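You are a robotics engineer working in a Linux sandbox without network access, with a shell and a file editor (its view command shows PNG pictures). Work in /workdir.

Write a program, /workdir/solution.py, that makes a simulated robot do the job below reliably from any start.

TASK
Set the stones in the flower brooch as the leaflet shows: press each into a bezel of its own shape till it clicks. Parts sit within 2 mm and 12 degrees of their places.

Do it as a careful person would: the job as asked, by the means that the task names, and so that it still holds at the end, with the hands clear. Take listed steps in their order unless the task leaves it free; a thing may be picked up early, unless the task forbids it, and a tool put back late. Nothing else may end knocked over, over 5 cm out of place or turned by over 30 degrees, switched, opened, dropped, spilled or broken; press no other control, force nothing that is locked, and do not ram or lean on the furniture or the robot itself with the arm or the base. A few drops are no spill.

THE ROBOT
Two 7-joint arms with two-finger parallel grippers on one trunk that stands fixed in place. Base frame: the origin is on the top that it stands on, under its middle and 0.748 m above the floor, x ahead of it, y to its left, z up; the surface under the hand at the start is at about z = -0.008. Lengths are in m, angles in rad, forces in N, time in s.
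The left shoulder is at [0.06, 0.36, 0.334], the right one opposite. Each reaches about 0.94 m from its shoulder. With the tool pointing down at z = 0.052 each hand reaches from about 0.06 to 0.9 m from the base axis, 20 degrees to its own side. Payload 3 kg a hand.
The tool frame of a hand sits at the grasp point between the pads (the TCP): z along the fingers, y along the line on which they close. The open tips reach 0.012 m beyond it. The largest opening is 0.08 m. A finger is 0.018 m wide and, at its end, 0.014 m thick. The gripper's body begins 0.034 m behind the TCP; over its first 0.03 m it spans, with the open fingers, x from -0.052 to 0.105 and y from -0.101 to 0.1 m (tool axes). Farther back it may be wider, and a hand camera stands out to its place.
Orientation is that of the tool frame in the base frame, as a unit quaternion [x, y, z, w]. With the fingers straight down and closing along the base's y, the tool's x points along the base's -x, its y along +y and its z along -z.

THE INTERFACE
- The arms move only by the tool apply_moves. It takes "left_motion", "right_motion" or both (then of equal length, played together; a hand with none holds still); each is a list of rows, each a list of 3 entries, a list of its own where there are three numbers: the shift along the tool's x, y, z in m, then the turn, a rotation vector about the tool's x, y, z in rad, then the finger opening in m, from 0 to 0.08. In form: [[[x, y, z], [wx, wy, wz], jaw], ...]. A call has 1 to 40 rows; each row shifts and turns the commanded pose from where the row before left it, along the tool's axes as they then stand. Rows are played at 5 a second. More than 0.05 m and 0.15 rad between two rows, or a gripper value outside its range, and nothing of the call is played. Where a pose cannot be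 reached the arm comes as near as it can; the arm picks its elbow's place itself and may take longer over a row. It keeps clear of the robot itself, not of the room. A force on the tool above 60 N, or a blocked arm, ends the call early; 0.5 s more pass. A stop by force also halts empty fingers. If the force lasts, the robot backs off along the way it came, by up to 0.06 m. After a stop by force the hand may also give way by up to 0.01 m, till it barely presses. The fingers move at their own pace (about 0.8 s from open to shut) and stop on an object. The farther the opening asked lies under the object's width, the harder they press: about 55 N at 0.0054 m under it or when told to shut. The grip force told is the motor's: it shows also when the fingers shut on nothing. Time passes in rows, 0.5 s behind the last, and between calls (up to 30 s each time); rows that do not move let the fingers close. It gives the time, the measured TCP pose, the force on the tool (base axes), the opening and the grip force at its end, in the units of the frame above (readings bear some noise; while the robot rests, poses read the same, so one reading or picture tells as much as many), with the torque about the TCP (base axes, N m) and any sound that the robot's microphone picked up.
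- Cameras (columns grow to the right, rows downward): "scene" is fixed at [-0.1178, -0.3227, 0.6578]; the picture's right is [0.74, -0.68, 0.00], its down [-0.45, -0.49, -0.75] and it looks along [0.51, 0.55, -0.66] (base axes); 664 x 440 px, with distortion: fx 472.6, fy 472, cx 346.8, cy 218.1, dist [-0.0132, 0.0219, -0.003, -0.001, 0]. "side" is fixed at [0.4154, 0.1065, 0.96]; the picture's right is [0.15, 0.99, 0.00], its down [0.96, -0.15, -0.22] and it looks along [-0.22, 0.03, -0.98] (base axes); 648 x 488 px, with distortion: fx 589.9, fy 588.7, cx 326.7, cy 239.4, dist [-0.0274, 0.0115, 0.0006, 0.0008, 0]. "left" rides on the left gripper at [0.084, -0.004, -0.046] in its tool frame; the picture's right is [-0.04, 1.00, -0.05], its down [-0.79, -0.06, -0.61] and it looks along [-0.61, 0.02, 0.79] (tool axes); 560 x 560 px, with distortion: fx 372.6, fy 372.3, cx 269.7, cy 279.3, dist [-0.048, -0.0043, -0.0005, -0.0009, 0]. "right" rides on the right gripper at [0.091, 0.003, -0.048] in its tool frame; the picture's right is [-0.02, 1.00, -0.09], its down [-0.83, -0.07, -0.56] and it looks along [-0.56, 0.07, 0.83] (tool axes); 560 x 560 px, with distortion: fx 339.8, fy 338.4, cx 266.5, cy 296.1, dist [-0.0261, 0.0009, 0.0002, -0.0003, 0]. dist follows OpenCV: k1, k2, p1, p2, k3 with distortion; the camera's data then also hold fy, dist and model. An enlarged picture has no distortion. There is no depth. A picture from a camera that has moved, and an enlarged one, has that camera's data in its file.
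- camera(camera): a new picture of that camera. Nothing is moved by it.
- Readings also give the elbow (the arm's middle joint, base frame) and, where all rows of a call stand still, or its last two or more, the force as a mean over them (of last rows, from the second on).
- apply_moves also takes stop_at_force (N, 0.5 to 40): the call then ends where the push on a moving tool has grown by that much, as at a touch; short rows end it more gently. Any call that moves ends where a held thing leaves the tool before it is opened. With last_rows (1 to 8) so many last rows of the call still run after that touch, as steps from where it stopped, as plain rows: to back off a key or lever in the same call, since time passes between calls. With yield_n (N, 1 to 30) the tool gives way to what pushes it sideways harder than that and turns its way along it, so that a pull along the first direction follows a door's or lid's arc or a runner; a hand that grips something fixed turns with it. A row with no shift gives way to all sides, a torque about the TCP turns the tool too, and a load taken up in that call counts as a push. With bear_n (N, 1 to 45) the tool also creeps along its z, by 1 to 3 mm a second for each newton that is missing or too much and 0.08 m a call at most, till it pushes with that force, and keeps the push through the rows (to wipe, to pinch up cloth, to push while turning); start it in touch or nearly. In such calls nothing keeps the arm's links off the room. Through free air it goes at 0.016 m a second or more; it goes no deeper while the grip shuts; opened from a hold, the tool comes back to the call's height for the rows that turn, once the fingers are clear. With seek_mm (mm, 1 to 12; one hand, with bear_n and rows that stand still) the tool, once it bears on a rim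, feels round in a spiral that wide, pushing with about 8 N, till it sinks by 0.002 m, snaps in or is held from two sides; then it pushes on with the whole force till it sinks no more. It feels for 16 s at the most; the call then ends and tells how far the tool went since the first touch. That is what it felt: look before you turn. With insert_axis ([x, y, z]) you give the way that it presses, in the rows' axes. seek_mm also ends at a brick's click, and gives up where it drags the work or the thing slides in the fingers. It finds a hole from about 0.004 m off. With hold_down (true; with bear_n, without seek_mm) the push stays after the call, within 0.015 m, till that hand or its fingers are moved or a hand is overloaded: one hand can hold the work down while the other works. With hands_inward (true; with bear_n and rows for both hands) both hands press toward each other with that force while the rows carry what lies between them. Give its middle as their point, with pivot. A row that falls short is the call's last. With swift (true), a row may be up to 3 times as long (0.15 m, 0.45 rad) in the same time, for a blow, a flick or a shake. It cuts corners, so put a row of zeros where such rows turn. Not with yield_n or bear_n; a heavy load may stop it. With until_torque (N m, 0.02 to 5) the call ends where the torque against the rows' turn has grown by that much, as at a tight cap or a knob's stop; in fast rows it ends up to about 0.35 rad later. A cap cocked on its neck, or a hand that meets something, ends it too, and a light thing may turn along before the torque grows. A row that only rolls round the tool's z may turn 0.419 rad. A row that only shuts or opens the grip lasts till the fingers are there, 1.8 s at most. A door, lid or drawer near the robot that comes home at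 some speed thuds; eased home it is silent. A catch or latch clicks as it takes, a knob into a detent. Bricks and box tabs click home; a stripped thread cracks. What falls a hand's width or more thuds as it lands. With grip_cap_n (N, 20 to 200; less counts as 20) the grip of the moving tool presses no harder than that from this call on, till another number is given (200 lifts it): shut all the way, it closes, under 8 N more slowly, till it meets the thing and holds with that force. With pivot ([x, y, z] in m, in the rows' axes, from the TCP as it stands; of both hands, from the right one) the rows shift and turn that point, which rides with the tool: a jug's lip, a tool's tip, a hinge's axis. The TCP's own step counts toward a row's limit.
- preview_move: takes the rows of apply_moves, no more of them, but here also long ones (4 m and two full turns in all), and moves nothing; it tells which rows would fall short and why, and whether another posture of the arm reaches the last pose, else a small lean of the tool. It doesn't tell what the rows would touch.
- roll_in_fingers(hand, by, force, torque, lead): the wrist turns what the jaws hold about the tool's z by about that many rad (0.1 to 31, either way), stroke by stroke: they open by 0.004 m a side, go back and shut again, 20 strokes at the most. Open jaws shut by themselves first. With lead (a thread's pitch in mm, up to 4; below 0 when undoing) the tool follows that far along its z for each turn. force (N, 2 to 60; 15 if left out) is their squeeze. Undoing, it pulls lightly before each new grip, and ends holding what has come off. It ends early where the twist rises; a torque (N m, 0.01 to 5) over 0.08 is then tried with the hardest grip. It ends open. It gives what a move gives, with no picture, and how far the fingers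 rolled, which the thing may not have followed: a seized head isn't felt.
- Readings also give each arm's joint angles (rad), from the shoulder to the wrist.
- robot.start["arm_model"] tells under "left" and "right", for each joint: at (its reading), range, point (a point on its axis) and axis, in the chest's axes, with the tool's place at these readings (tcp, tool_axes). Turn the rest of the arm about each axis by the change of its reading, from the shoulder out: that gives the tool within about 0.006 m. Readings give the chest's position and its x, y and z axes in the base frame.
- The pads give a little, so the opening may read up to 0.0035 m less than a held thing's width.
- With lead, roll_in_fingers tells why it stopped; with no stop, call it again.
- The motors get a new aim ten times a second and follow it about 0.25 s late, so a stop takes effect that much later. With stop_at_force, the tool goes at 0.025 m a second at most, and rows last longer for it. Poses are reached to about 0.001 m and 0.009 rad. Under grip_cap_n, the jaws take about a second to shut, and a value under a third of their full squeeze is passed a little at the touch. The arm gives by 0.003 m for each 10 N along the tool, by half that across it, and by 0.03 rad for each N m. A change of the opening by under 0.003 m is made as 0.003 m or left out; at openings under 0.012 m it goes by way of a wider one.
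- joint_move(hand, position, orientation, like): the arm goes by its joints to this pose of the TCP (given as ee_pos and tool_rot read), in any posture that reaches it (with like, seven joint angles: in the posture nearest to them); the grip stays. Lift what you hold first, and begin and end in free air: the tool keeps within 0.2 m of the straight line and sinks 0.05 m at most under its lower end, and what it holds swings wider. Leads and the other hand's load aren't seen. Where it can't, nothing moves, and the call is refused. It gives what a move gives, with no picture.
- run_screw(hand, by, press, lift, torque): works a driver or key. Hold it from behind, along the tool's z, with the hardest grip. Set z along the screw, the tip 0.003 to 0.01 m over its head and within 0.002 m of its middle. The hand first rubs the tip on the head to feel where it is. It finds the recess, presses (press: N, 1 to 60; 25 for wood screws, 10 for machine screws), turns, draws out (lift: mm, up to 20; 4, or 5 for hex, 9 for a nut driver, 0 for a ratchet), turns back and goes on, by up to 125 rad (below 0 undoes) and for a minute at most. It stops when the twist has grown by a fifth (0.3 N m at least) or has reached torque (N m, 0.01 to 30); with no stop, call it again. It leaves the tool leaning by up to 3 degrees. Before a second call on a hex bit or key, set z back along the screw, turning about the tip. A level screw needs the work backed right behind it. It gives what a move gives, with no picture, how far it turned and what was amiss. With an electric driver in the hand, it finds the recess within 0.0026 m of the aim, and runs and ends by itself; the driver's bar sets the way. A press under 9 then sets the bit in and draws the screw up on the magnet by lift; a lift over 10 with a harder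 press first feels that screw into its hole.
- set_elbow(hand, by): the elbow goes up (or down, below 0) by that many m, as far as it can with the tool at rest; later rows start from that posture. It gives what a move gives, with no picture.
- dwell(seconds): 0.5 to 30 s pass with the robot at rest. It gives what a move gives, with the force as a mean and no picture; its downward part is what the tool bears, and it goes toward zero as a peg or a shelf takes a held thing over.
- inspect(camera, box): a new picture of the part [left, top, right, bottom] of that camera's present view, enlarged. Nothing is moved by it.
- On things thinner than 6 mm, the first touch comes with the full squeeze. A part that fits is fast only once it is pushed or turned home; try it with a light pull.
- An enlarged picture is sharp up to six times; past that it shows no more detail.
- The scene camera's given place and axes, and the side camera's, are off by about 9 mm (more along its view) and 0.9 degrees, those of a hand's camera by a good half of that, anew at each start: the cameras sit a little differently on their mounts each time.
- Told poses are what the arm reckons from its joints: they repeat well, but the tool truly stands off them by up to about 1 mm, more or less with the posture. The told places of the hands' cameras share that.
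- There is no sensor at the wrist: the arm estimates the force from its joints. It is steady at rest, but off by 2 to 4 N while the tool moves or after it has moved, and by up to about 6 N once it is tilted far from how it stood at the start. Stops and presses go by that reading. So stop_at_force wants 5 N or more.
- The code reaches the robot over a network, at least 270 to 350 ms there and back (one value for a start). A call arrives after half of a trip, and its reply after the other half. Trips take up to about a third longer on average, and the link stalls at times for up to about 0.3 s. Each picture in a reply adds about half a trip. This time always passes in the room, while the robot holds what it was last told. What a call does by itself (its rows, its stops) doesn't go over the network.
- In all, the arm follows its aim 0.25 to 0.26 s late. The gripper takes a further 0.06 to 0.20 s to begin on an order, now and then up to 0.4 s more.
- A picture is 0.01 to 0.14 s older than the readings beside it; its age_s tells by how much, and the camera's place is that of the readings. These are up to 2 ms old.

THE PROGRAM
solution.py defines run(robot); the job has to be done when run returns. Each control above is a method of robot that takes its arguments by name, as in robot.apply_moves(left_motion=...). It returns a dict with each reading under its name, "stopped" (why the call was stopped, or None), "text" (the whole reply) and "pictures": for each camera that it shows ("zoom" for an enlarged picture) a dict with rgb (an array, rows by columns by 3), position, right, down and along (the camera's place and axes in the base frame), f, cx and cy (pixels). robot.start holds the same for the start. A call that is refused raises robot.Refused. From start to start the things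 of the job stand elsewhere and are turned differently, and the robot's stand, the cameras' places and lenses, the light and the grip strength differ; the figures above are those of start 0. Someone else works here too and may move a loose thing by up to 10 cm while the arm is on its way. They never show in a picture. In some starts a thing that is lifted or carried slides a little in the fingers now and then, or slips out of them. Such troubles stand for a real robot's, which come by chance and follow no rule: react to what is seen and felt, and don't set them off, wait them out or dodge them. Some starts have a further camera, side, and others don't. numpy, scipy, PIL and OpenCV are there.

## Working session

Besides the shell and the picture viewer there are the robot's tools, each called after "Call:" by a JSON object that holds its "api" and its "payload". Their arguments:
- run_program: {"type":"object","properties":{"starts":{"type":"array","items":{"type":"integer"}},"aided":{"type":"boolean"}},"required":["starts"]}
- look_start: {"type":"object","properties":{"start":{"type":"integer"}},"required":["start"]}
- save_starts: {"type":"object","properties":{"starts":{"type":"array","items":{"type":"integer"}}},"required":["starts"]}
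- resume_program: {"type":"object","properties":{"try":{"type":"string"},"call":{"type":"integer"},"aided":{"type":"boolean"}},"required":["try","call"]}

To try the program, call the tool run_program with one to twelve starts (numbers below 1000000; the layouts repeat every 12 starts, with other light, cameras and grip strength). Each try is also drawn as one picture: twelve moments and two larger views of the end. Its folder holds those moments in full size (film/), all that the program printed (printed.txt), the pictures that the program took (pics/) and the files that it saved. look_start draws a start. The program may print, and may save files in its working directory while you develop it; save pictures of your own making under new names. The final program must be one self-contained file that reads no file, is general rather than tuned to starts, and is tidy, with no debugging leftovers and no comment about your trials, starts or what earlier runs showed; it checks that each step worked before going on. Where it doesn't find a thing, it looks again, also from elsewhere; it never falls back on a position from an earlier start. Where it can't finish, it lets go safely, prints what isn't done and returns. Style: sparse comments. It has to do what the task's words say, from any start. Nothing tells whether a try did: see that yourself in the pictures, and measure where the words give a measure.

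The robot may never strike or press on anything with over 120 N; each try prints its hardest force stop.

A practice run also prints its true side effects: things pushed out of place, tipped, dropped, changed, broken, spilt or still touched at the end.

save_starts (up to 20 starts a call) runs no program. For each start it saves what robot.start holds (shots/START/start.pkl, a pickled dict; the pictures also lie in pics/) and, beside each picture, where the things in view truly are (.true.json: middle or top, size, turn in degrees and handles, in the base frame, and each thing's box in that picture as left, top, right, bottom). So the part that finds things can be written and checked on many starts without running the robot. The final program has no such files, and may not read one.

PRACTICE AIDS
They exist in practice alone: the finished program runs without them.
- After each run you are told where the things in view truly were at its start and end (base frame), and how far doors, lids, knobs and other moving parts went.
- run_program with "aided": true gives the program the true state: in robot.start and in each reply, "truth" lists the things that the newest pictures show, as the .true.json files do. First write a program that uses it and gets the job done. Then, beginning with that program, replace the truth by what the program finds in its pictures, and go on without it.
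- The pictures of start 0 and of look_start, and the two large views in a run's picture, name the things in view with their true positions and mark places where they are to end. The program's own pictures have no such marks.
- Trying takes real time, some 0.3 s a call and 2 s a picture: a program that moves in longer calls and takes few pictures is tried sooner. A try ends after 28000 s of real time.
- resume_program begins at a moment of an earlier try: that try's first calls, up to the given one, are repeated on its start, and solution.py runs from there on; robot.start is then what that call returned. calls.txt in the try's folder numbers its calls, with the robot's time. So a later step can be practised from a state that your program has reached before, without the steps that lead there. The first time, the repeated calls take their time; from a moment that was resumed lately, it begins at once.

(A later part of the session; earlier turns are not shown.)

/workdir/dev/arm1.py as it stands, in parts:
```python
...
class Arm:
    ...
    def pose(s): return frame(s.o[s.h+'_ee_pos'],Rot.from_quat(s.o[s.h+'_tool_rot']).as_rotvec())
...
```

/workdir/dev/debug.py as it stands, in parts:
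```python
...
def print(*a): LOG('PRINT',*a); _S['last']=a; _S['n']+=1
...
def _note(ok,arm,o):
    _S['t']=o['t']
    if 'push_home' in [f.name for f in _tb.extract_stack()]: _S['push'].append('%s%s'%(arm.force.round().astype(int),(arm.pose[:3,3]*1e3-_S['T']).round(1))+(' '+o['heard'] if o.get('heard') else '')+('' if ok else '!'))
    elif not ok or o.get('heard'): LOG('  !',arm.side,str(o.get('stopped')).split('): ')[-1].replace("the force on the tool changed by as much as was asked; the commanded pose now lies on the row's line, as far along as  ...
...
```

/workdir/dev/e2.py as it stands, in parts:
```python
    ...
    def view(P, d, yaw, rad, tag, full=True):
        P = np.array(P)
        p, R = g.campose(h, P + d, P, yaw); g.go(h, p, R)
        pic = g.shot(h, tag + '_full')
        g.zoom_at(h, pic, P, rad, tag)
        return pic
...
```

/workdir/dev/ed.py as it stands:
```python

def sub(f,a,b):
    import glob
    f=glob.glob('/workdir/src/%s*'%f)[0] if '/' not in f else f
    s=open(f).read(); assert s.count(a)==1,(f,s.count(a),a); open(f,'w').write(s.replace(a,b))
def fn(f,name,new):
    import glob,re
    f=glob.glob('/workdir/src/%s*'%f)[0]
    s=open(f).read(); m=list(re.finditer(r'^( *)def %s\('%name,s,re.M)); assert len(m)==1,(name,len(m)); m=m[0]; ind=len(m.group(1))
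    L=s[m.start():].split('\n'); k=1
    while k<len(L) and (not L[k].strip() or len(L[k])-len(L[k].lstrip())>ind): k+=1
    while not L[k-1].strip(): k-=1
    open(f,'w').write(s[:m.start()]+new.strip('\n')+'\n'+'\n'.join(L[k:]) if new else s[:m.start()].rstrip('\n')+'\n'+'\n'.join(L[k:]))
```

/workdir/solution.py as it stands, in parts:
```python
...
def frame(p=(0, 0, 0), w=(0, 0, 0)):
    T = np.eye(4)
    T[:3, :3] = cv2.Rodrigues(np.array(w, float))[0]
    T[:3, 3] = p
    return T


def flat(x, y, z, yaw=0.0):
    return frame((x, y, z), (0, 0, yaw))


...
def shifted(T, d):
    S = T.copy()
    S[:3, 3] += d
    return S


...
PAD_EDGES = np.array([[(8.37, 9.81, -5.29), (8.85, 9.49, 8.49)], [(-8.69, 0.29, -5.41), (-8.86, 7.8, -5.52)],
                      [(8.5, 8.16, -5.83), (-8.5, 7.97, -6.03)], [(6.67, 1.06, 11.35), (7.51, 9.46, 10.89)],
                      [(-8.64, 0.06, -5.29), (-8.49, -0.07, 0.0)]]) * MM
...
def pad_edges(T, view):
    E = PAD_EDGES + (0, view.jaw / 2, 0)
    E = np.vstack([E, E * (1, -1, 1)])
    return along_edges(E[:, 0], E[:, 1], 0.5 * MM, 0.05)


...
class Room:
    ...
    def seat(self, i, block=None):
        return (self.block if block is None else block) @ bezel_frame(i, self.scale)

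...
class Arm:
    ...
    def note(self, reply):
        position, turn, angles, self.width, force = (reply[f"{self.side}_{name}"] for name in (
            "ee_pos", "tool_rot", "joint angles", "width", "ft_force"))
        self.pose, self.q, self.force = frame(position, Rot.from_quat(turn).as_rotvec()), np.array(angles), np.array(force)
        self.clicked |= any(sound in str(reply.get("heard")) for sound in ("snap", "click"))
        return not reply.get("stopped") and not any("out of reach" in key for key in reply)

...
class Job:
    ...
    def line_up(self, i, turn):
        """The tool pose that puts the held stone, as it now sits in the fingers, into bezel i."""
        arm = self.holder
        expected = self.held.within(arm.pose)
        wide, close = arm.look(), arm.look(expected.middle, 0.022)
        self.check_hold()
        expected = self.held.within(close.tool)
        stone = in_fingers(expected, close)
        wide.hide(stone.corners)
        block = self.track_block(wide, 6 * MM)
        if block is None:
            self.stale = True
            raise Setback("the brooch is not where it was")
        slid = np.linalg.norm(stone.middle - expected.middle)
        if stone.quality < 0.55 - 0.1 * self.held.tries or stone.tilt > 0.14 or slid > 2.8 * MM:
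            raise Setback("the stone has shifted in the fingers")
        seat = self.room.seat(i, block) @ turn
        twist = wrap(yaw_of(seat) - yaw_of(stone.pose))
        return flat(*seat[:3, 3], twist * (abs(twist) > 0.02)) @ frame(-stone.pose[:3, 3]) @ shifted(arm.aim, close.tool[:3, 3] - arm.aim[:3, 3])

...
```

Call:
{"api": "run_program", "payload": {"starts": [131,167], "aided": true}}

```text
start 131: the program ran to its end; ended at 653 s after 415 calls; force stops 0; side effects: none; picture: runs/031_start131/film.png
truly, at the start (base frame, m): blue petal stone middle [0.303, -0.044, 0.015], turned -75.0 degrees; blue petal stone middle [0.07, 0.053, 0.002], turned -15.0 degrees; blue petal stone middle [0.367, -0.06, 0.015], turned 85.0 degrees; blue petal stone middle [0.283, 0.241, 0.015], turned 29.0 degrees; blue petal stone middle [0.119, 0.201, 0.002], turned -63.0 degrees; green leaf stone middle [0.229, -0.11, 0.015], turned 178.0 degrees; green leaf stone middle [0.338, 0.11, 0.015], turned 50.0 degrees; pink bud stone middle [0.345, 0.083, 0.015], turned 87.0 degrees; pink bud stone middle [0.218, 0.223, 0.015], turned -105.0 degrees; brooch pearl middle [0.299, 0.351, 0.004], turned -164.0 degrees; leaflet middle [0.525, 0.229, 0.129], turned -87.0 degrees; leaflet middle [0.682, -0.258, 0.129], turned -77.0 degrees; pink tiara crystal middle [0.405, -0.165, 0.012], turned -32.0 degrees; round tiara pearl middle [0.323, -0.196, 0.013], turned -72.0 degrees
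truly, at the end (base frame, m): blue petal stone middle [0.231, 0.13, 0.032], turned -76.0 degrees; blue petal stone middle [0.227, 0.078, 0.032], turned 67.0 degrees; blue petal stone middle [0.258, 0.086, 0.032], turned 139.0 degrees; blue petal stone middle [0.21, 0.106, 0.032], turned -5.0 degrees; blue petal stone middle [0.261, 0.118, 0.032], turned -148.0 degrees; green leaf stone middle [0.269, 0.05, 0.032], turned 153.0 degrees; green leaf stone middle [0.233, 0.041, 0.032], turned 53.0 degrees; pink bud stone middle [0.271, 0.022, 0.032], turned 73.0 degrees; pink bud stone middle [0.243, 0.016, 0.032], turned -137.0 degrees; brooch pearl middle [0.238, 0.103, 0.034], turned -146.0 degrees; leaflet middle [0.682, -0.258, 0.129], turned -77.0 degrees; purple cloth middle [0.291, 0.721, 0.019], its own corners [[0.28, 0.73, -0.003], [0.276, 0.621, 0.008], [0.261, 0.67, 0.052], [0.337, 0.849, -0.003]], 26% lying open; green tiara crystal middle [0.42, -0.211, 0.012], turned -52.0 degrees; pink tiara crystal middle [0.405, -0.165, 0.012], turned -32.0 degrees; round tiara pearl middle [0.323, -0.196, 0.013], turned -72.0 degrees; tiara band middle [0.374, -0.352, 0.028], turned -72.0 degrees
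('all stones are set',) prints 1 views 108 cpu 91

start 167: the program ran to its end; ended at 808 s after 525 calls; force stops 0; side effects: none; picture: runs/031_start167/film.png
truly, at the start (base frame, m): blue petal stone middle [0.303, -0.044, 0.015], turned -75.0 degrees; blue petal stone middle [0.07, 0.053, 0.002], turned -15.0 degrees; blue petal stone middle [0.367, -0.06, 0.015], turned 85.0 degrees; blue petal stone middle [0.284, 0.241, 0.015], turned 29.0 degrees; blue petal stone middle [0.102, 0.193, 0.002], turned -64.0 degrees; green leaf stone middle [0.229, -0.11, 0.015], turned 178.0 degrees; green leaf stone middle [0.338, 0.11, 0.015], turned 50.0 degrees; pink bud stone middle [0.345, 0.083, 0.015], turned 87.0 degrees; pink bud stone middle [0.218, 0.222, 0.015], turned -105.0 degrees; brooch pearl middle [0.303, 0.332, 0.003], turned -133.0 degrees; leaflet middle [0.525, 0.229, 0.129], turned -87.0 degrees; leaflet middle [0.682, -0.258, 0.129], turned -77.0 degrees; purple cloth middle [0.292, 0.721, 0.019], its own corners [[0.28, 0.73, -0.003], [0.276, 0.62, 0.008], [0.261, 0.67, 0.052], [0.337, 0.849, -0.003]], 26% lying open; pink tiara crystal middle [0.405, -0.166, 0.012], turned -32.0 degrees; green tiara crystal middle [0.42, -0.211, 0.012], turned -52.0 degrees
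truly, at the end (base frame, m): blue petal stone middle [0.231, 0.131, 0.032], turned -77.0 degrees; blue petal stone middle [0.261, 0.119, 0.032], turned -149.0 degrees; blue petal stone middle [0.258, 0.087, 0.032], turned 138.0 degrees; blue petal stone middle [0.21, 0.107, 0.032], turned -5.0 degrees; blue petal stone middle [0.227, 0.08, 0.032], turned 67.0 degrees; green leaf stone middle [0.269, 0.051, 0.032], turned 153.0 degrees; green leaf stone middle [0.232, 0.043, 0.032], turned 53.0 degrees; pink bud stone middle [0.27, 0.024, 0.032], turned 133.0 degrees; pink bud stone middle [0.243, 0.017, 0.032], turned -47.0 degrees; brooch pearl middle [0.237, 0.105, 0.034], turned 4.0 degrees; leaflet middle [0.682, -0.258, 0.129], turned -77.0 degrees; purple cloth middle [0.292, 0.721, 0.019], its own corners [[0.28, 0.73, -0.003], [0.276, 0.62, 0.008], [0.261, 0.67, 0.052], [0.337, 0.849, -0.003]], 26% lying open; green tiara crystal middle [0.42, -0.211, 0.012], turned -52.0 degrees; round tiara pearl middle [0.378, -0.226, 0.013], turned -72.0 degrees; pink tiara crystal middle [0.405, -0.166, 0.012], turned -32.0 degrees; green tiara crystal middle [0.332, -0.24, 0.012], turned -32.0 degrees
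('all stones are set',) prints 1 views 161 cpu 101
```

```bash
cd /workdir && cat build.sh; cat src/10_core.py; sed -n '64,200p' src/20_shapes.py; cat src/30_view.py
```

```text
cd /workdir; if [ "$1" = final ]; then cat src/*.py > solution.py; else cat src/*.py dev/debug.py $1 > solution.py; fi; python -c "import runpy;runpy.run_path('/workdir/solution.py')"; wc -l solution.py
from collections import deque, namedtuple
from contextlib import suppress
from functools import cached_property
from itertools import combinations, product

import cv2
import numpy as np
from scipy.spatial.distance import cdist
from scipy.spatial.transform import Rotation as Rot

MM = 1e-3
UP = np.array([0.0, 0.0, 1.0])


# ---------------------------------------------------------------- frames

def unit(v):
    v = np.asarray(v, float)
    return v / (np.linalg.norm(v, axis=-1, keepdims=True) + 1e-12)


def dot(a, b):
    return (a * b).sum(-1)


def wrap(a, period=2 * np.pi):
    return (a + period / 2) % period - period / 2


def frame(p=(0, 0, 0), w=(0, 0, 0)):
    T = np.eye(4)
    T[:3, :3] = cv2.Rodrigues(np.array(w, float))[0]
    T[:3, 3] = p
    return T


def flat(x, y, z, yaw=0.0):
    return frame((x, y, z), (0, 0, yaw))


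def inv(T):
    S = np.eye(4)
    S[:3, :3] = T[:3, :3].T
    S[:3, 3] = -T[:3, 3] @ T[:3, :3]
    return S


def carry(T, P):
    return np.asarray(P, float) @ T[:3, :3].T + T[:3, 3]


def shifted(T, d):
    S = T.copy()
    S[:3, 3] += d
    return S


def rotvec(T):
    return Rot.from_matrix(T[:3, :3]).as_rotvec()


def yaw_of(T):
    return np.arctan2(T[1, 0], T[0, 0])


def apart(p, q):
    return np.linalg.norm(p[:2] - q[:2])


def at_height(xy, z):
    return np.column_stack([xy, np.full(len(xy), z)])


def along_edges(A, B, step, trim=0.0):
    """Points spread along the segments A-B, and the segments' directions at them."""
    A, B = np.asarray(A, float), np.asarray(B, float)
    n = np.maximum(1, np.round(np.linalg.norm(B - A, axis=1) / step)).astype(int)
    i = np.repeat(np.arange(len(A)), n)
    t = trim + (1 - 2 * trim) * np.concatenate([(np.arange(k) + 0.5) / k for k in n])
    return A[i] + (B - A)[i] * t[:, None], unit(B - A)[i]


def along_loop(P, step, trim=0.0):
    return along_edges(P, np.roll(P, -1, 0), step, trim)


def rectangle(length, width):
    return np.array([[1, 1], [-1, 1], [-1, -1], [1, -1]]) * [length / 2, width / 2]


def crossing(p, u, q, v):
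    """Where the rays from p along u and from q along v come nearest, and by how much they miss."""
    n = np.cross(u, v)
    t = dot(np.cross(q - p, v), n) / (dot(n, n) + 1e-12)
    miss = dot(q - p, unit(n))
    return p + t[..., None] * u + miss[..., None] / 2 * unit(n), np.abs(miss)
BEZELS = ([("pearl", -24 * MM, 0, 0)]
          + [("petal", (-24 - 25.1 * np.cos(a)) * MM, -25.1 * np.sin(a) * MM, a) for a in np.radians([0, 72, 144, 216, 288])]
          + [("leaf", 31 * MM, side * 17.5 * MM, side * np.radians(50)) for side in (1, -1)]
          + [("bud", 56 * MM, side * 13 * MM, 0) for side in (1, -1)])
FLOOR, RIM = 2.0 * MM, 4.5 * MM
BLOCK, BOARD = rectangle(0.16, 0.1), rectangle(0.39, 0.2) + (0, 0.02)
MAT_DEPTH, TABLE_DEPTH = 13.5 * MM, 25.5 * MM
BROOCH = mirrored([(65, 0), (62, 20), (38, 30), (-35, 38), (-62, 6), (-63, 0)])


# ---------------------------------------------------------------- pictures and edges

def blur(img, sigma):
    return cv2.GaussianBlur(img, (0, 0), sigma)


def disc(radius):
    return cv2.getStructuringElement(cv2.MORPH_ELLIPSE, (2 * int(radius) + 1,) * 2)


class View:
    """An enlarged (distortion-free) picture, with the pose of the tool that carried the camera."""

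    def __init__(self, pic, tool, mount, jaw=0.08):
        self.rgb = np.ascontiguousarray(pic["rgb"])
        self.img = blur(self.rgb.astype(np.float32), 0.7)
        self.f = np.array([pic["f"], pic.get("fy", pic["f"])])
        self.c = np.array([pic["cx"], pic["cy"]])
        self.size = np.array(self.rgb.shape[1::-1])
        self.tool, self.jaw = tool, jaw
        self.cam = tool @ mount
        self.clear = np.ones(self.rgb.shape[:2], np.uint8)

    @property
    def eye(self):
        return self.cam[:3, 3]

    def pixels(self, Q):
        return Q[..., :2] / np.maximum(Q[..., 2:], 5e-3) * self.f + self.c

    def project(self, P):
        return self.pixels(carry(inv(self.cam), P))

    def rays(self, uv):
        return unit((np.asarray(uv, float) - self.c) / self.f @ self.cam[:3, :2].T + self.cam[:3, 2])

    def on_plane(self, uv, z):
        d = self.rays(uv)
        return self.eye + d * (z - self.eye[2]) / np.minimum(d[..., 2:], -0.02)

    def px_per_m(self, P):
        return self.f[0] / ((P - self.eye) @ self.cam[:3, 2])

    def sees(self, uv, margin=3):
        ok = np.all((uv > margin) & (uv < self.size - 1 - margin), -1)
        ij = np.clip(np.round(uv), 0, self.size - 1).astype(int)
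        return ok & (self.clear[ij[..., 1], ij[..., 0]] > 0)

    def paint(self, mask, P, value):
        cv2.fillConvexPoly(mask, cv2.convexHull(np.clip(self.project(P), -2e4, 2e4).round().astype(np.int32)), value)

    def hide(self, P):
        self.paint(self.clear, P, 0)

    def sample(self, uv, img=None):
        uv = uv.astype(np.float32)
        return cv2.remap(self.img if img is None else img, uv[..., 0], uv[..., 1], cv2.INTER_LINEAR,
                         borderMode=cv2.BORDER_REPLICATE)

    @cached_property
    def grain(self):
        step = cv2.Sobel(self.img - blur(self.img, 2.5), -1, 1, 0)[::3, ::3] / 4
        return float(np.median(np.linalg.norm(step, axis=2))) + 0.2

    @cached_property
    def field(self):
        """Direction of sharp edges, as its second and fourth harmonics; about zero on smooth or grainy ground."""
        fine = self.img - blur(self.img, 2.5)
        g = (cv2.Sobel(fine, -1, 1, 0) + 1j * cv2.Sobel(fine, -1, 0, 1)) / 4
        z = (g * g).sum(2)
        size = np.abs(z) + 1e-6
        z = z / size
        weight = size / (size + (3 * self.grain) ** 2) * self.clear
        return (np.dstack([z.real, z.imag, (z * z).real, (z * z).imag]) * weight[..., None]).astype(np.float32)

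    def edges(self, T, P, D):
        """Pixels and picture normals of edge points P with directions D, on a model at T in the camera."""
        uv = self.pixels(carry(T, P))
        return uv, unit(self.pixels(carry(T, P + 1e-4 * D)) - uv)[:, ::-1] * [1, -1]

    def snap(self, uv, normal, reach):
        """Offset to the best sharp edge along each normal, and its strength against the grain."""
        k = np.arange(-reach - 4, reach + 5)
        line = uv[:, None] + k[None, :, None] * normal[:, None]
        side = normal[:, None, ::-1] * [1, -1]
        profile = sum(self.sample(line + s * side) for s in (-2, -1, 0, 1, 2)) / 5
        step = (profile[:, 2:] - profile[:, :-2]) / self.grain
        size = np.linalg.norm(step, axis=2)
        a, b, c = size[:, 2:-4], size[:, 3:-3], size[:, 4:-2]
        sharp = np.clip(b - ((step[:, :-6] + step[:, 6:]) * unit(step[:, 3:-3])).sum(2) / 2, 0, b) * (b >= a) * (b > c)
        j = (sharp ** 2 / (sharp ** 2 + 9) * np.exp(-0.6 * (k[4:-4] / reach) ** 2)).argmax(1)
        i = np.arange(len(uv))
        a, b, c = a[i, j], b[i, j], c[i, j]
        return j - reach + np.clip(0.5 * (c - a) / (2 * b - a - c + 1e-6), -0.5, 0.5), sharp[i, j]


class Matcher:
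    """Slides outlines over a coarse copy of a view's edge field."""

    def __init__(self, view, cell, radius):
        self.cell = max(1, int(round(cell)))
        self.r = int(np.ceil(radius / self.cell))
        coarse = blur(view.field, 0.7 * self.cell)[::self.cell, ::self.cell] * self.cell
        self.last = np.array(coarse.shape[1::-1]) + 2 * self.r - 1
        padded = np.pad(coarse, ((2 * self.r,) * 2, (2 * self.r,) * 2, (0, 0)))
        self.windows = np.lib.stride_tricks.sliding_window_view(padded, (2 * self.r + 1,) * 2, (0, 1))

    def best(self, uv, normal):
        ij = np.clip(np.round(uv / self.cell).astype(int) + self.r, 0, self.last)
        z = (normal[:, 0] + 1j * normal[:, 1]) ** 2
        code = np.column_stack([z.real, z.imag, (z * z).real, (z * z).imag]).astype(np.float32)
        score = np.tensordot(code, self.windows[ij[:, 1], ij[:, 0]], 2) / len(uv)
        row, col = np.unravel_index(score.argmax(), score.shape)
        return float(score[row, col]), (np.array([col, row]) - self.r) * self.cell


def fit_edges(views, outline, place, sigma, reaches, start=None):
    """Fits parameters (with prior spread sigma about zero) so that model edges lie on picture edges.

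    place(x, view) gives the model's pose in the camera, outline(pose, view) its edge points and directions.
    A reach of over 20 px slides the whole outline. Also returns the share of the edge that was found in place."""
    sigma = np.asarray(sigma, float)
    x = np.zeros(len(sigma)) if start is None else np.array(start, float)

    def observe(reach):
        found, visible = [], 0
        for view in views:
            T = place(x, view)
            P, D = outline(T, view)
            uv, normal = view.edges(T, P, D)
            seen = view.sees(uv)
            visible += max(seen.sum(), 0.3 * len(uv))
            if seen.any():
                P, uv, normal = P[seen], uv[seen], normal[seen]
                if reach > 20:
                    found.append((view, P, uv + Matcher(view, 1.5 + reach / 40, reach).best(uv, normal)[1], normal))
                else:
                    offset, strength = view.snap(uv, normal, reach)
                    ok = strength > 1.5
                    found.append((view, P[ok], (uv + offset[:, None] * normal)[ok], normal[ok]))
        return found, visible

    def misfit(y, found):
        return np.concatenate([[]] + [((v.pixels(carry(place(y, v), P)) - uv) * n).sum(1) for v, P, uv, n in found])

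    for reach in reaches:
        found, _ = observe(max(2, int(round(reach))))
        width = max(0.5, min(reach, 20) / 4)
        r = misfit(x, found)
        J = np.column_stack([(misfit(x + d, found) - r) * 1e3 for d in np.diag(sigma) * 1e-3])
        move = np.zeros(len(x))
        for _ in range(6):
            weight = 0.25 / (width ** 2 + (reach <= 20) * (r + J @ move) ** 2)
            move = -np.linalg.solve(J.T * weight @ J + np.eye(len(x)), J.T @ (weight * r) + x / sigma)
        x = x + move * sigma
    found, visible = observe(2)
    return x, float((np.abs(misfit(x, found)) < 0.8).sum() / max(visible, 1))


def best_fit(fits, enough):
    """The first of the fits whose share (its last entry) is enough, or else the best."""
    tried = []
    for fit in fits:
        tried.append(fit)
        if fit[-1] > enough:
            break
    return max(tried, key=lambda fit: fit[-1])
```

```bash
cd /workdir && cat src/45_scene.py src/50_kin.py; sed -n '/def viewpoint/,/room.loose.remove(stone)/p' src/70_job.py
```

```text
# ---------------------------------------------------------------- seeing the fingers, the block and the leaflets

PAD_EDGES = np.array([[(8.37, 9.81, -5.29), (8.85, 9.49, 8.49)], [(-8.69, 0.29, -5.41), (-8.86, 7.8, -5.52)],
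                      [(8.5, 8.16, -5.83), (-8.5, 7.97, -6.03)], [(6.67, 1.06, 11.35), (7.51, 9.46, 10.89)],
                      [(-8.64, 0.06, -5.29), (-8.49, -0.07, 0.0)]]) * MM
MOUNT_SPREAD = [4 * MM, 4 * MM, 6 * MM, 0.006, 0.006, 0.006]


def pad_edges(T, view):
    E = PAD_EDGES + (0, view.jaw / 2, 0)
    E = np.vstack([E, E * (1, -1, 1)])
    return along_edges(E[:, 0], E[:, 1], 0.5 * MM, 0.05)


def bezel_frame(i, scale):
    _, x, y, yaw = BEZELS[i]
    return flat(x * scale, y * scale, FLOOR * scale, yaw)


def rim_edges(bezels):
    loops = [carry(bezel_frame(i, 1), at_height(grown(OUTLINE[BEZELS[i][0]], by * MM), RIM - FLOOR))
             for i in bezels for by in (0.97, 1.85)]
    return [np.vstack(part) for part in zip(*(along_loop(loop, 1.5 * MM) for loop in loops))]


BLOCK_EDGES = along_loop(at_height(BLOCK, 0), 2 * MM, 0.02)


def scaled(T, scale):
    return T @ np.diag([scale, scale, scale, 1])


def spot_block(view, z):
    """Pose and scale of a light rectangle of the block's size on dark ground, or None."""
    red = view.img[..., 0]
    px = view.f[0] / (view.eye[2] - z)
    best, found = 0.25, None
    for level in np.geomspace(*np.percentile(red, [2, 90]) + 5, 12):
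        mask = cv2.morphologyEx((red > level).astype(np.uint8), cv2.MORPH_OPEN, disc(max(1, 0.002 * px)))
        for contour in cv2.findContours(mask, cv2.RETR_LIST, cv2.CHAIN_APPROX_NONE)[0]:
            if not 0.004 < cv2.contourArea(contour) / px ** 2 < 0.04:
                continue
            inside = cv2.morphologyEx(cv2.drawContours(0 * mask, [contour], 0, 1, -1), cv2.MORPH_OPEN, disc(0.012 * px))
            ring = cv2.dilate(inside, disc(0.018 * px)) > inside
            for outline in cv2.findContours(inside, cv2.RETR_EXTERNAL, cv2.CHAIN_APPROX_NONE)[0]:
                xy = view.on_plane(outline[:, 0], z)[:, :2].astype(np.float32)
                centre, (a, b), angle = cv2.minAreaRect(xy)
                scale = np.sqrt(a * b / 0.016)
                if abs(scale - 1) > 0.2 or abs(max(a, b) / min(a, b) - 1.6) > 0.2:
                    continue
                score = (cv2.contourArea(xy) / (a * b)) ** 6 * (1 - np.median(red[ring]) / np.median(red[inside > 0]))
                if score > best:
                    best, found = score, (flat(*centre, z, np.radians(angle + 90 * (a < b))), scale)
    return found


def facing(view, block, scale):
    """The block's frame with x toward the buds, told by the bezels' rims."""
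    matcher = Matcher(view, 1, 3 * MM * view.px_per_m(block[:3, 3]))
    rims = rim_edges(range(len(BEZELS)))
    return max((block, block @ flat(0, 0, 0, np.pi)),
               key=lambda T: matcher.best(*view.edges(scaled(inv(view.cam) @ T, scale), *rims))[0])


def fit_mount(finger_views, block_views, told, block=np.eye(4), scale=1.0, start=None):
    """Finds how the camera sits on the hand, together with the block's pose and scale."""
    def unpack(x):
        return told @ frame(x[:3], x[3:6]), block @ flat(*x[6:10]), scale + x[10]

    def place(x, view):
        mount, T, s = unpack(x)
        if view in finger_views:
            return inv(mount)
        return scaled(inv(shifted(view.tool, x[11:].reshape(-1, 3)[block_views.index(view)]) @ mount) @ T, s)

    sigma = MOUNT_SPREAD + [0.02, 0.02, 0.02, 0.1, 0.1] + [0.4 * MM] * 3 * len(block_views)
    x = np.zeros(len(sigma))
    if start is not None:
        x[:6] = np.append((inv(told) @ start)[:3, 3], rotvec(inv(told) @ start))
    x, share = fit_edges(finger_views + block_views, lambda T, view: pad_edges(T, view) if view in finger_views else BLOCK_EDGES,
                         place, sigma, [100, 40, 22, 12, 8, 5, 3, 2, 2], x)
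    return *unpack(x), share


def mount_from_fingers(views, told):
    """The camera's seat by the fingers alone, and the share of their edges that agrees with it."""
    shifts = sorted(product((0, 7 * MM, -7 * MM), (0, 7 * MM, -7 * MM), (0, 10 * MM, -10 * MM)), key=np.linalg.norm)
    mount, _, _, share = best_fit((fit_mount(views, [], told, start=told @ frame(shift)) for shift in shifts), 0.75)
    return mount, share


def stereo_points(a, b):
    """Points in the room, triangulated from the features that two views share."""
    sift = cv2.SIFT_create(contrastThreshold=0.02)
    (ka, da), (kb, db) = (sift.detectAndCompute(cv2.cvtColor(v.rgb, cv2.COLOR_RGB2GRAY), v.clear) for v in (a, b))
    if min(len(ka), len(kb)) < 2:
        return np.zeros((0, 3))
    uv = np.reshape([(ka[m.queryIdx].pt, kb[m.trainIdx].pt) for m, n in cv2.BFMatcher().knnMatch(da, db, k=2)
                     if m.distance < 0.8 * n.distance], (-1, 2, 2))
    P, miss = crossing(a.eye, a.rays(uv[:, 0]), b.eye, b.rays(uv[:, 1]))
    return P[miss < 2.5 * MM]


LEAFLET_SLOPE, LEAFLET_HEIGHT, LEAFLET_WIDTH = np.tan(np.radians(28)), 0.285, 0.42


def find_leaflets(P, table, middle):
    """Frames (on the foot line, x to the back) and widths of the leaning sheets among the points P, seen round y = middle."""
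    P = P[(P[:, 2] > table + 0.03) & (P[:, 2] < table + LEAFLET_HEIGHT) & (P[:, 0] > 0.25)] - table * UP
    sheets = []
    while len(P) > 10 and len(sheets) < 3:
        yaws = np.radians(np.arange(-45, 45, 0.5))
        depth = P @ np.array([np.cos(yaws), np.sin(yaws), np.full(len(yaws), -LEAFLET_SLOPE)])
        votes = np.array([np.convolve(np.histogram(d, 1000, (0, 1))[0], np.hanning(13), "same") for d in depth.T])
        k, foot = np.unravel_index(votes.argmax(), votes.shape)
        off = np.abs(depth[:, k] - (foot + 0.5) * MM)
        along = P @ (-np.sin(yaws[k]), np.cos(yaws[k]), 0)
        run = np.sort(along[off < 5 * MM])
        run = max(np.split(run, np.flatnonzero(np.diff(run) > 0.07) + 1), key=len)
        if len(run) < 10:
            break
        T = flat(0, 0, table, yaws[k]) @ flat((foot + 0.5) * MM, (run[0] + run[-1]) / 2, 0)
        unseen = max(0.0, LEAFLET_WIDTH - np.ptp(run))
        sheets.append((T @ flat(0, np.sign(T[1, 3] - middle) * unseen / 2, 0), np.ptp(run) + unseen + 0.05))
        P = P[(off > 0.02) | (along < run[0] - 0.02) | (along > run[-1] + 0.02)]
    return sheets


def blue_ground(view, mat, z):
    """Points of the largest patch that is clearly bluer than the black mat (of which mat holds points)."""
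    tone = np.log(view.img + 10)
    blue = blur(tone[..., 2] - tone[..., 0], 1)
    mask = blue > np.median(view.sample(view.project(mat)[None], blue)) + 0.17
    px = view.f[0] / (view.eye[2] - z)
    mask = cv2.morphologyEx(mask.astype(np.uint8) & view.clear, cv2.MORPH_CLOSE, disc(0.009 * px))
    count, labels = cv2.connectedComponents(mask)
    cores = np.bincount(labels[cv2.erode(mask, disc(0.03 * px), borderValue=0) > 0], minlength=1)
    rows, cols = np.nonzero((labels == cores.argmax()) & (mask > 0))
    return view.on_plane(np.column_stack([cols, rows]), z)[:, :2]


# ---------------------------------------------------------------- kinematics

DOWN = frame(w=(0, np.pi, 0))


def apply(T, p):
    return (T[..., :3, :3] @ p[..., None])[..., 0] + T[..., :3, 3]


def angle_about(axis, u, v):
    return np.arctan2(np.cross(u, v) @ axis, dot(u, v) - (u @ axis) * (v @ axis))


def two_angles(a, b, u, v, branch):
    """Angles about the perpendicular axes a and b such that Ra Rb u = v."""
    s, t = v @ a, u @ b
    mid = s[..., None] * a + t[..., None] * b + (branch * np.sqrt(dot(u, u) - s * s - t * t))[..., None] * np.cross(a, b)
    return angle_about(a, mid, v), angle_about(b, u, mid)


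class Chain:
    """Forward and closed-form inverse kinematics of one arm, and spheres that cover its links."""

    def __init__(self, start, side):
        model = start["arm_model"][side]
        chest = frame(start["chest position"])
        chest[:3, :3] = np.array(start["chest axes"]).T
        self.zero = np.array(model["at"])
        self.low, self.high = np.array(model["range"]).T
        self.point = carry(chest, model["point"])
        self.axis = unit(np.array(model["axis"]) @ chest[:3, :3].T)
        self.tool = chest @ frame(model["tcp"], Rot.from_matrix(np.array(model["tool_axes"]).T).as_rotvec())
        self.shoulder, _, upper, elbow, wrist = self.point[:5]
        s, a = self.shoulder, self.axis
        fore = a[4] * np.sign(a[4] @ (wrist - elbow))
        balls = [(0, s - h * UP, 0.08) for h in (0.31, 0.25, 0.19, 0.13)]
        balls += [(0, s + k * a[1], 0.062) for k in (-0.068, 0, 0.068)]
        balls += [(1, s + k * (upper - s), 0.062) for k in (0.35, 0.55, 0.75)]
        balls += [(2, elbow + k * a[3], 0.058) for k in (-0.052, 0.052)]
        balls += [(4, wrist - d * fore + k * a[5], r) for d, k, r in (
            (0.3, 0, 0.06), (0.22, 0, 0.058), (0.15, 0.06, 0.045), (0.08, 0.085, 0.04), (0, 0.075, 0.056), (0, 0, 0.055))]
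        balls += [(5, carry(self.tool, (0, 0, -d)), 0.05) for d in (0.25, 0.2, 0.14)]
        balls += [(6, carry(self.tool, p), 0.038) for p in (
            (0, -0.07, -0.068), (0, 0, -0.068), (0, 0.07, -0.068), (0.08, 0, -0.06))]
        self.link, self.centre, self.radius = (np.array(column) for column in zip(*balls))
        # The robot keeps its wrist this much farther from its own parts.
        self.berth = np.maximum(0, 0.027 - 0.28 * np.linalg.norm(self.centre - wrist, axis=1)) * (self.link == 4)

    def joint(self, i, q):
        K = np.cross(np.eye(3), self.axis[i])
        d = (np.asarray(q) - self.zero[i])[..., None, None]
        T = np.zeros(d.shape[:-2] + (4, 4))
        T[..., :3, :3] = np.eye(3) + np.sin(d) * K + (1 - np.cos(d)) * (K @ K)
        T[..., :3, 3] = self.point[i] - T[..., :3, :3] @ self.point[i]
        T[..., 3, 3] = 1
        return T

    def undo(self, i, q):
        return self.joint(i, 2 * self.zero[i] - q)

    def forward(self, Q):
        """Tool poses and sphere centres for the postures Q."""
        links = [self.joint(0, Q[..., 0])]
        for i in range(1, 7):
            links.append(links[-1] @ self.joint(i, Q[..., i]))
        return links[-1] @ self.tool, apply(np.stack(links, -3)[..., self.link, :, :], self.centre)

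    def postures(self, T, count=120):
        """All postures that reach the tool pose T, sampled over the last joint."""
        q7, wrist_branch, shoulder_branch = (g.ravel() for g in np.meshgrid(
            np.linspace(self.low[6] + 0.1, self.high[6] - 0.1, count), (1, -1), (1, -1)))
        a, z, s, e, w = self.axis, self.zero, self.shoulder, self.point[3], self.point[4]
        G = T @ inv(self.tool) @ self.undo(6, q7)
        u, v = w - e, s - e
        with np.errstate(invalid="ignore"):
            span = apply(G, w) - s
            inner = np.arccos((u @ u + v @ v - dot(span, span)) / (2 * np.sqrt((u @ u) * (v @ v))))
            shut = angle_about(a[3], u, v)
            q4 = z[3] + shut - np.sign(shut) * inner
            d5, d6 = two_angles(a[4], a[5], apply(np.linalg.inv(G), s) - w, apply(self.undo(3, q4), s) - w, wrist_branch)
            R = (G @ self.undo(5, z[5] + d6) @ self.undo(4, z[4] + d5) @ self.undo(3, q4))[:, :3, :3]
            d1, d2 = two_angles(a[0], a[1], np.tile(a[2], (len(R), 1)), R @ a[2], shoulder_branch)
            rest = (self.undo(1, z[1] + d2) @ self.undo(0, z[0] + d1))[:, :3, :3] @ R
            Q = np.column_stack([z[0] + d1, z[1] + d2, z[2] + angle_about(a[2], a[1], rest @ a[1]), q4, z[4] + d5, z[5] + d6, q7])
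            middle = (self.low + self.high) / 2
            Q = middle + wrap(Q - middle)
            return Q[self.slack(Q).min(-1) > 0.06]

    def slack(self, Q):
        return np.minimum(Q - self.low, self.high - Q)

    def strain(self, Q):
        """How awkward a posture is: twisted, stretched, folded or near a joint's end."""
        swing, elbow, twist = np.abs(Q[:, 2:5]).T
        return (0.6 * swing ** 2 + 0.5 * twist ** 2 + 6 * (twist > 1.7) + 3 * np.exp(-self.slack(Q) / 0.12).sum(-1)
                + 8 * np.maximum(0, 1.0 - elbow) ** 2 + 20 * np.maximum(0, elbow - 2.65) * swing)
    def viewpoint(self, stone, views):
        """An arm and a tool pose for a close, unhindered look, from another side than the views so far."""
        solids, level = self.room.low(but=stone), self.room.level
        best = (np.inf, None, None)
        stands = ((0, 0, 0), (0.05, 0, 1.0), (-0.06, 0.03, 1.0), (0.06, 0.08, 2.0), (-0.13, 0.08, 2.5))
        for arm, (ahead, lift, cost), yaw in product(self.arms, stands, np.radians(np.arange(0, 360, 30))):
            T = flat(*stone.middle[:2], level + lift, yaw + stone.tries) @ DOWN @ flat(-ahead, 0, 0)
            sight = unit((T @ arm.mount)[:3, 3] - stone.middle)
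            cost += 2 * (arm is self.left) + self.dice.uniform(0, 0.5 * stone.tries)
            cost += 3 * (gap_to_any(solids, stone.corners[::3, None] + np.outer((0.008, 0.014, 0.024), sight)).min() < -MM)
            if cost + 0.5 < best[0] and all(sight @ unit(view.eye - stone.middle) < 0.77 for view in views):
                best = min(best, (cost + arm.reach(T)[0], arm, T), key=lambda option: option[0])
        if best[0] == np.inf:
            raise Setback("no place to look at a stone from")
        return best[1:]

    def examine(self, stone, kind):
        """Finds the stone's kind and pose from two close views."""
        room, views = self.room, []
        try:
            for _ in range(2):
                arm, T = self.viewpoint(stone, views)
                arm.travel(T)
                arm.grip(0.05)
                views.append(arm.look(stone.middle, 0.032))
        except Setback:
            stone.tries += 1
            if stone.trust > SURE:
                raise
        room.loose.remove(stone)
```

```bash
cd /workdir && cat > tmp/e.py <<'EOF'
exec(open('dev/ed.py').read())
sub('60','''        position, turn, angles, self.width, force = (reply[f"{self.side}_{name}"] for name in (
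            "ee_pos", "tool_rot", "joint angles", "width", "ft_force"))
        self.pose, self.q, self.force = frame(position, Rot.from_quat(turn).as_rotvec()), np.array(angles), np.array(force)
''','''        position, turn, angles, self.width = (reply[f"{self.side}_{name}"] for name in ("ee_pos", "tool_rot", "joint angles", "width"))
        self.pose, self.q = frame(position, Rot.from_quat(turn).as_rotvec()), np.array(angles)
''')
sub('10','''from collections import deque''','''"""Sets the pearl, petals, leaves and buds in the flower brooch, finding everything with the hands' cameras."""
from collections import deque''')
EOF
python tmp/e.py
sed -i "s/^    _S\['t'\]=o\['t'\]$/    _S['t']=o['t']; arm.force=np.array(o[arm.side+'_ft_force'])/" dev/debug.py; grep -n "arm.force=" dev/debug.py
sh build.sh final
python - <<'EOF'
import ast,re,collections
src=open('/workdir/solution.py').read(); t=ast.parse(src)
names=set()
for n in ast.walk(t):
    if isinstance(n,(ast.FunctionDef,ast.ClassDef)): names.add(n.name)
    if isinstance(n,ast.Name) and isinstance(n.ctx,ast.Store): names.add(n.id)
    if isinstance(n,ast.Attribute) and isinstance(n.ctx,ast.Store): names.add(n.attr)
    if isinstance(n,ast.alias): names.add(n.asname or n.name)
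print([n for n in names if len(re.findall(r'\b%s\b'%n,src))<2])
# unused locals / args
for f in ast.walk(t):
    if isinstance(f,ast.FunctionDef):
        loads={n.id for n in ast.walk(f) if isinstance(n,ast.Name) and isinstance(n.ctx,ast.Load)}
        st={n.id for n in ast.walk(f) if isinstance(n,ast.Name) and isinstance(n.ctx,ast.Store)}|{a.arg for a in f.args.args}
        u=st-loads-{'_','self'}
        if u: print(f.name,u)
print(max(map(len,src.splitlines())), 'open(' in src)
EOF
grep -n "#" solution.py | grep -v -- "-----"
```

```text
27:    _S['t']=o['t']; arm.force=np.array(o[arm.side+'_ft_force'])
1741 solution.py
[]
pad_edges {'T'}
blue_ground {'count'}
145 False
160:# In the leaflet's order: kind, x, y and turn, in the frame of the top of the block that carries the brooch.
446:    # Upside down, a stone has nearly the same outline, but at another height.
684:        # The robot keeps its wrist this much farther from its own parts.
781:# Points of the hand, each with the distance from an arm's column at which the robot stops it.
784:# The trunk's pole and the backs of the arms' bases, as spheres (x, y, z, radius).
787:# The pole's foot, the space behind it and its bracket; the plates that the arms stand on.
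791:# Space kept free beyond the right shoulder, and ahead of the work until the leaflets have been measured.
868:                # Past the outermost sheets, the wall may come forward.
928:    # -- what is free
1042:    # -- moving
1136:    # -- looking
1179:# Ever rougher grasps for a stone in a tight place: how far out on the pads it may sit, lift and sweeps (mm).
1299:    # -- getting to know the place
1425:    # -- one stone
1509:            # The fingertips have to be on the ground, or they would ride up on the stone's point.
1663:        # For each newton the arm yields upward and a little away from its shoulder.
1671:    # -- all of them
```

```bash
cd /workdir && cat > tmp/e.py <<'EOF'
exec(open('dev/ed.py').read())
sub('45','def pad_edges(T, view):\n    E = PAD_EDGES + (0, view.jaw / 2, 0)','def pad_edges(jaw):\n    E = PAD_EDGES + (0, jaw / 2, 0)')
sub('45','lambda T, view: pad_edges(T, view) if','lambda _, view: pad_edges(view.jaw) if')
sub('45','count, labels = cv2.connectedComponents','_, labels = cv2.connectedComponents')
sub('70','''        return flat(*seat[:3, 3], twist * (abs(twist) > 0.02)) @ frame(-stone.pose[:3, 3]) @ shifted(arm.aim, close.tool[:3, 3] - arm.aim[:3, 3])''',
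'''        tool = shifted(arm.aim, close.tool[:3, 3] - arm.aim[:3, 3])
        return flat(*seat[:3, 3], twist * (abs(twist) > 0.02)) @ frame(-stone.pose[:3, 3]) @ tool''')
EOF
python tmp/e.py; sh build.sh final; cp solution.py tmp/final_v1.py; cat dev/sm; ls runs/031_start131
```

```text
1742 solution.py
#!/bin/sh
for d in /workdir/runs/$1_*; do echo "== ${d##*start} refused $(grep -c REFUSED $d/log.txt) relays $(grep -c SETDOWN $d/log.txt) shoves $(grep -c SHOVED $d/log.txt) pushfail $(grep -c 'PUSH False' $d/log.txt) surveys $(grep -c SURVEY $d/log.txt) stops $(grep -c '  !' $d/log.txt):" $(grep -h PRINT $d/log.txt | cut -c13-60 | sort | uniq -c | sed 's/$/;/'); done
calls.txt
film
film.png
jumps.pkl
log.txt
pics
printed.txt
room.pkl
solution.py
views.pkl
```

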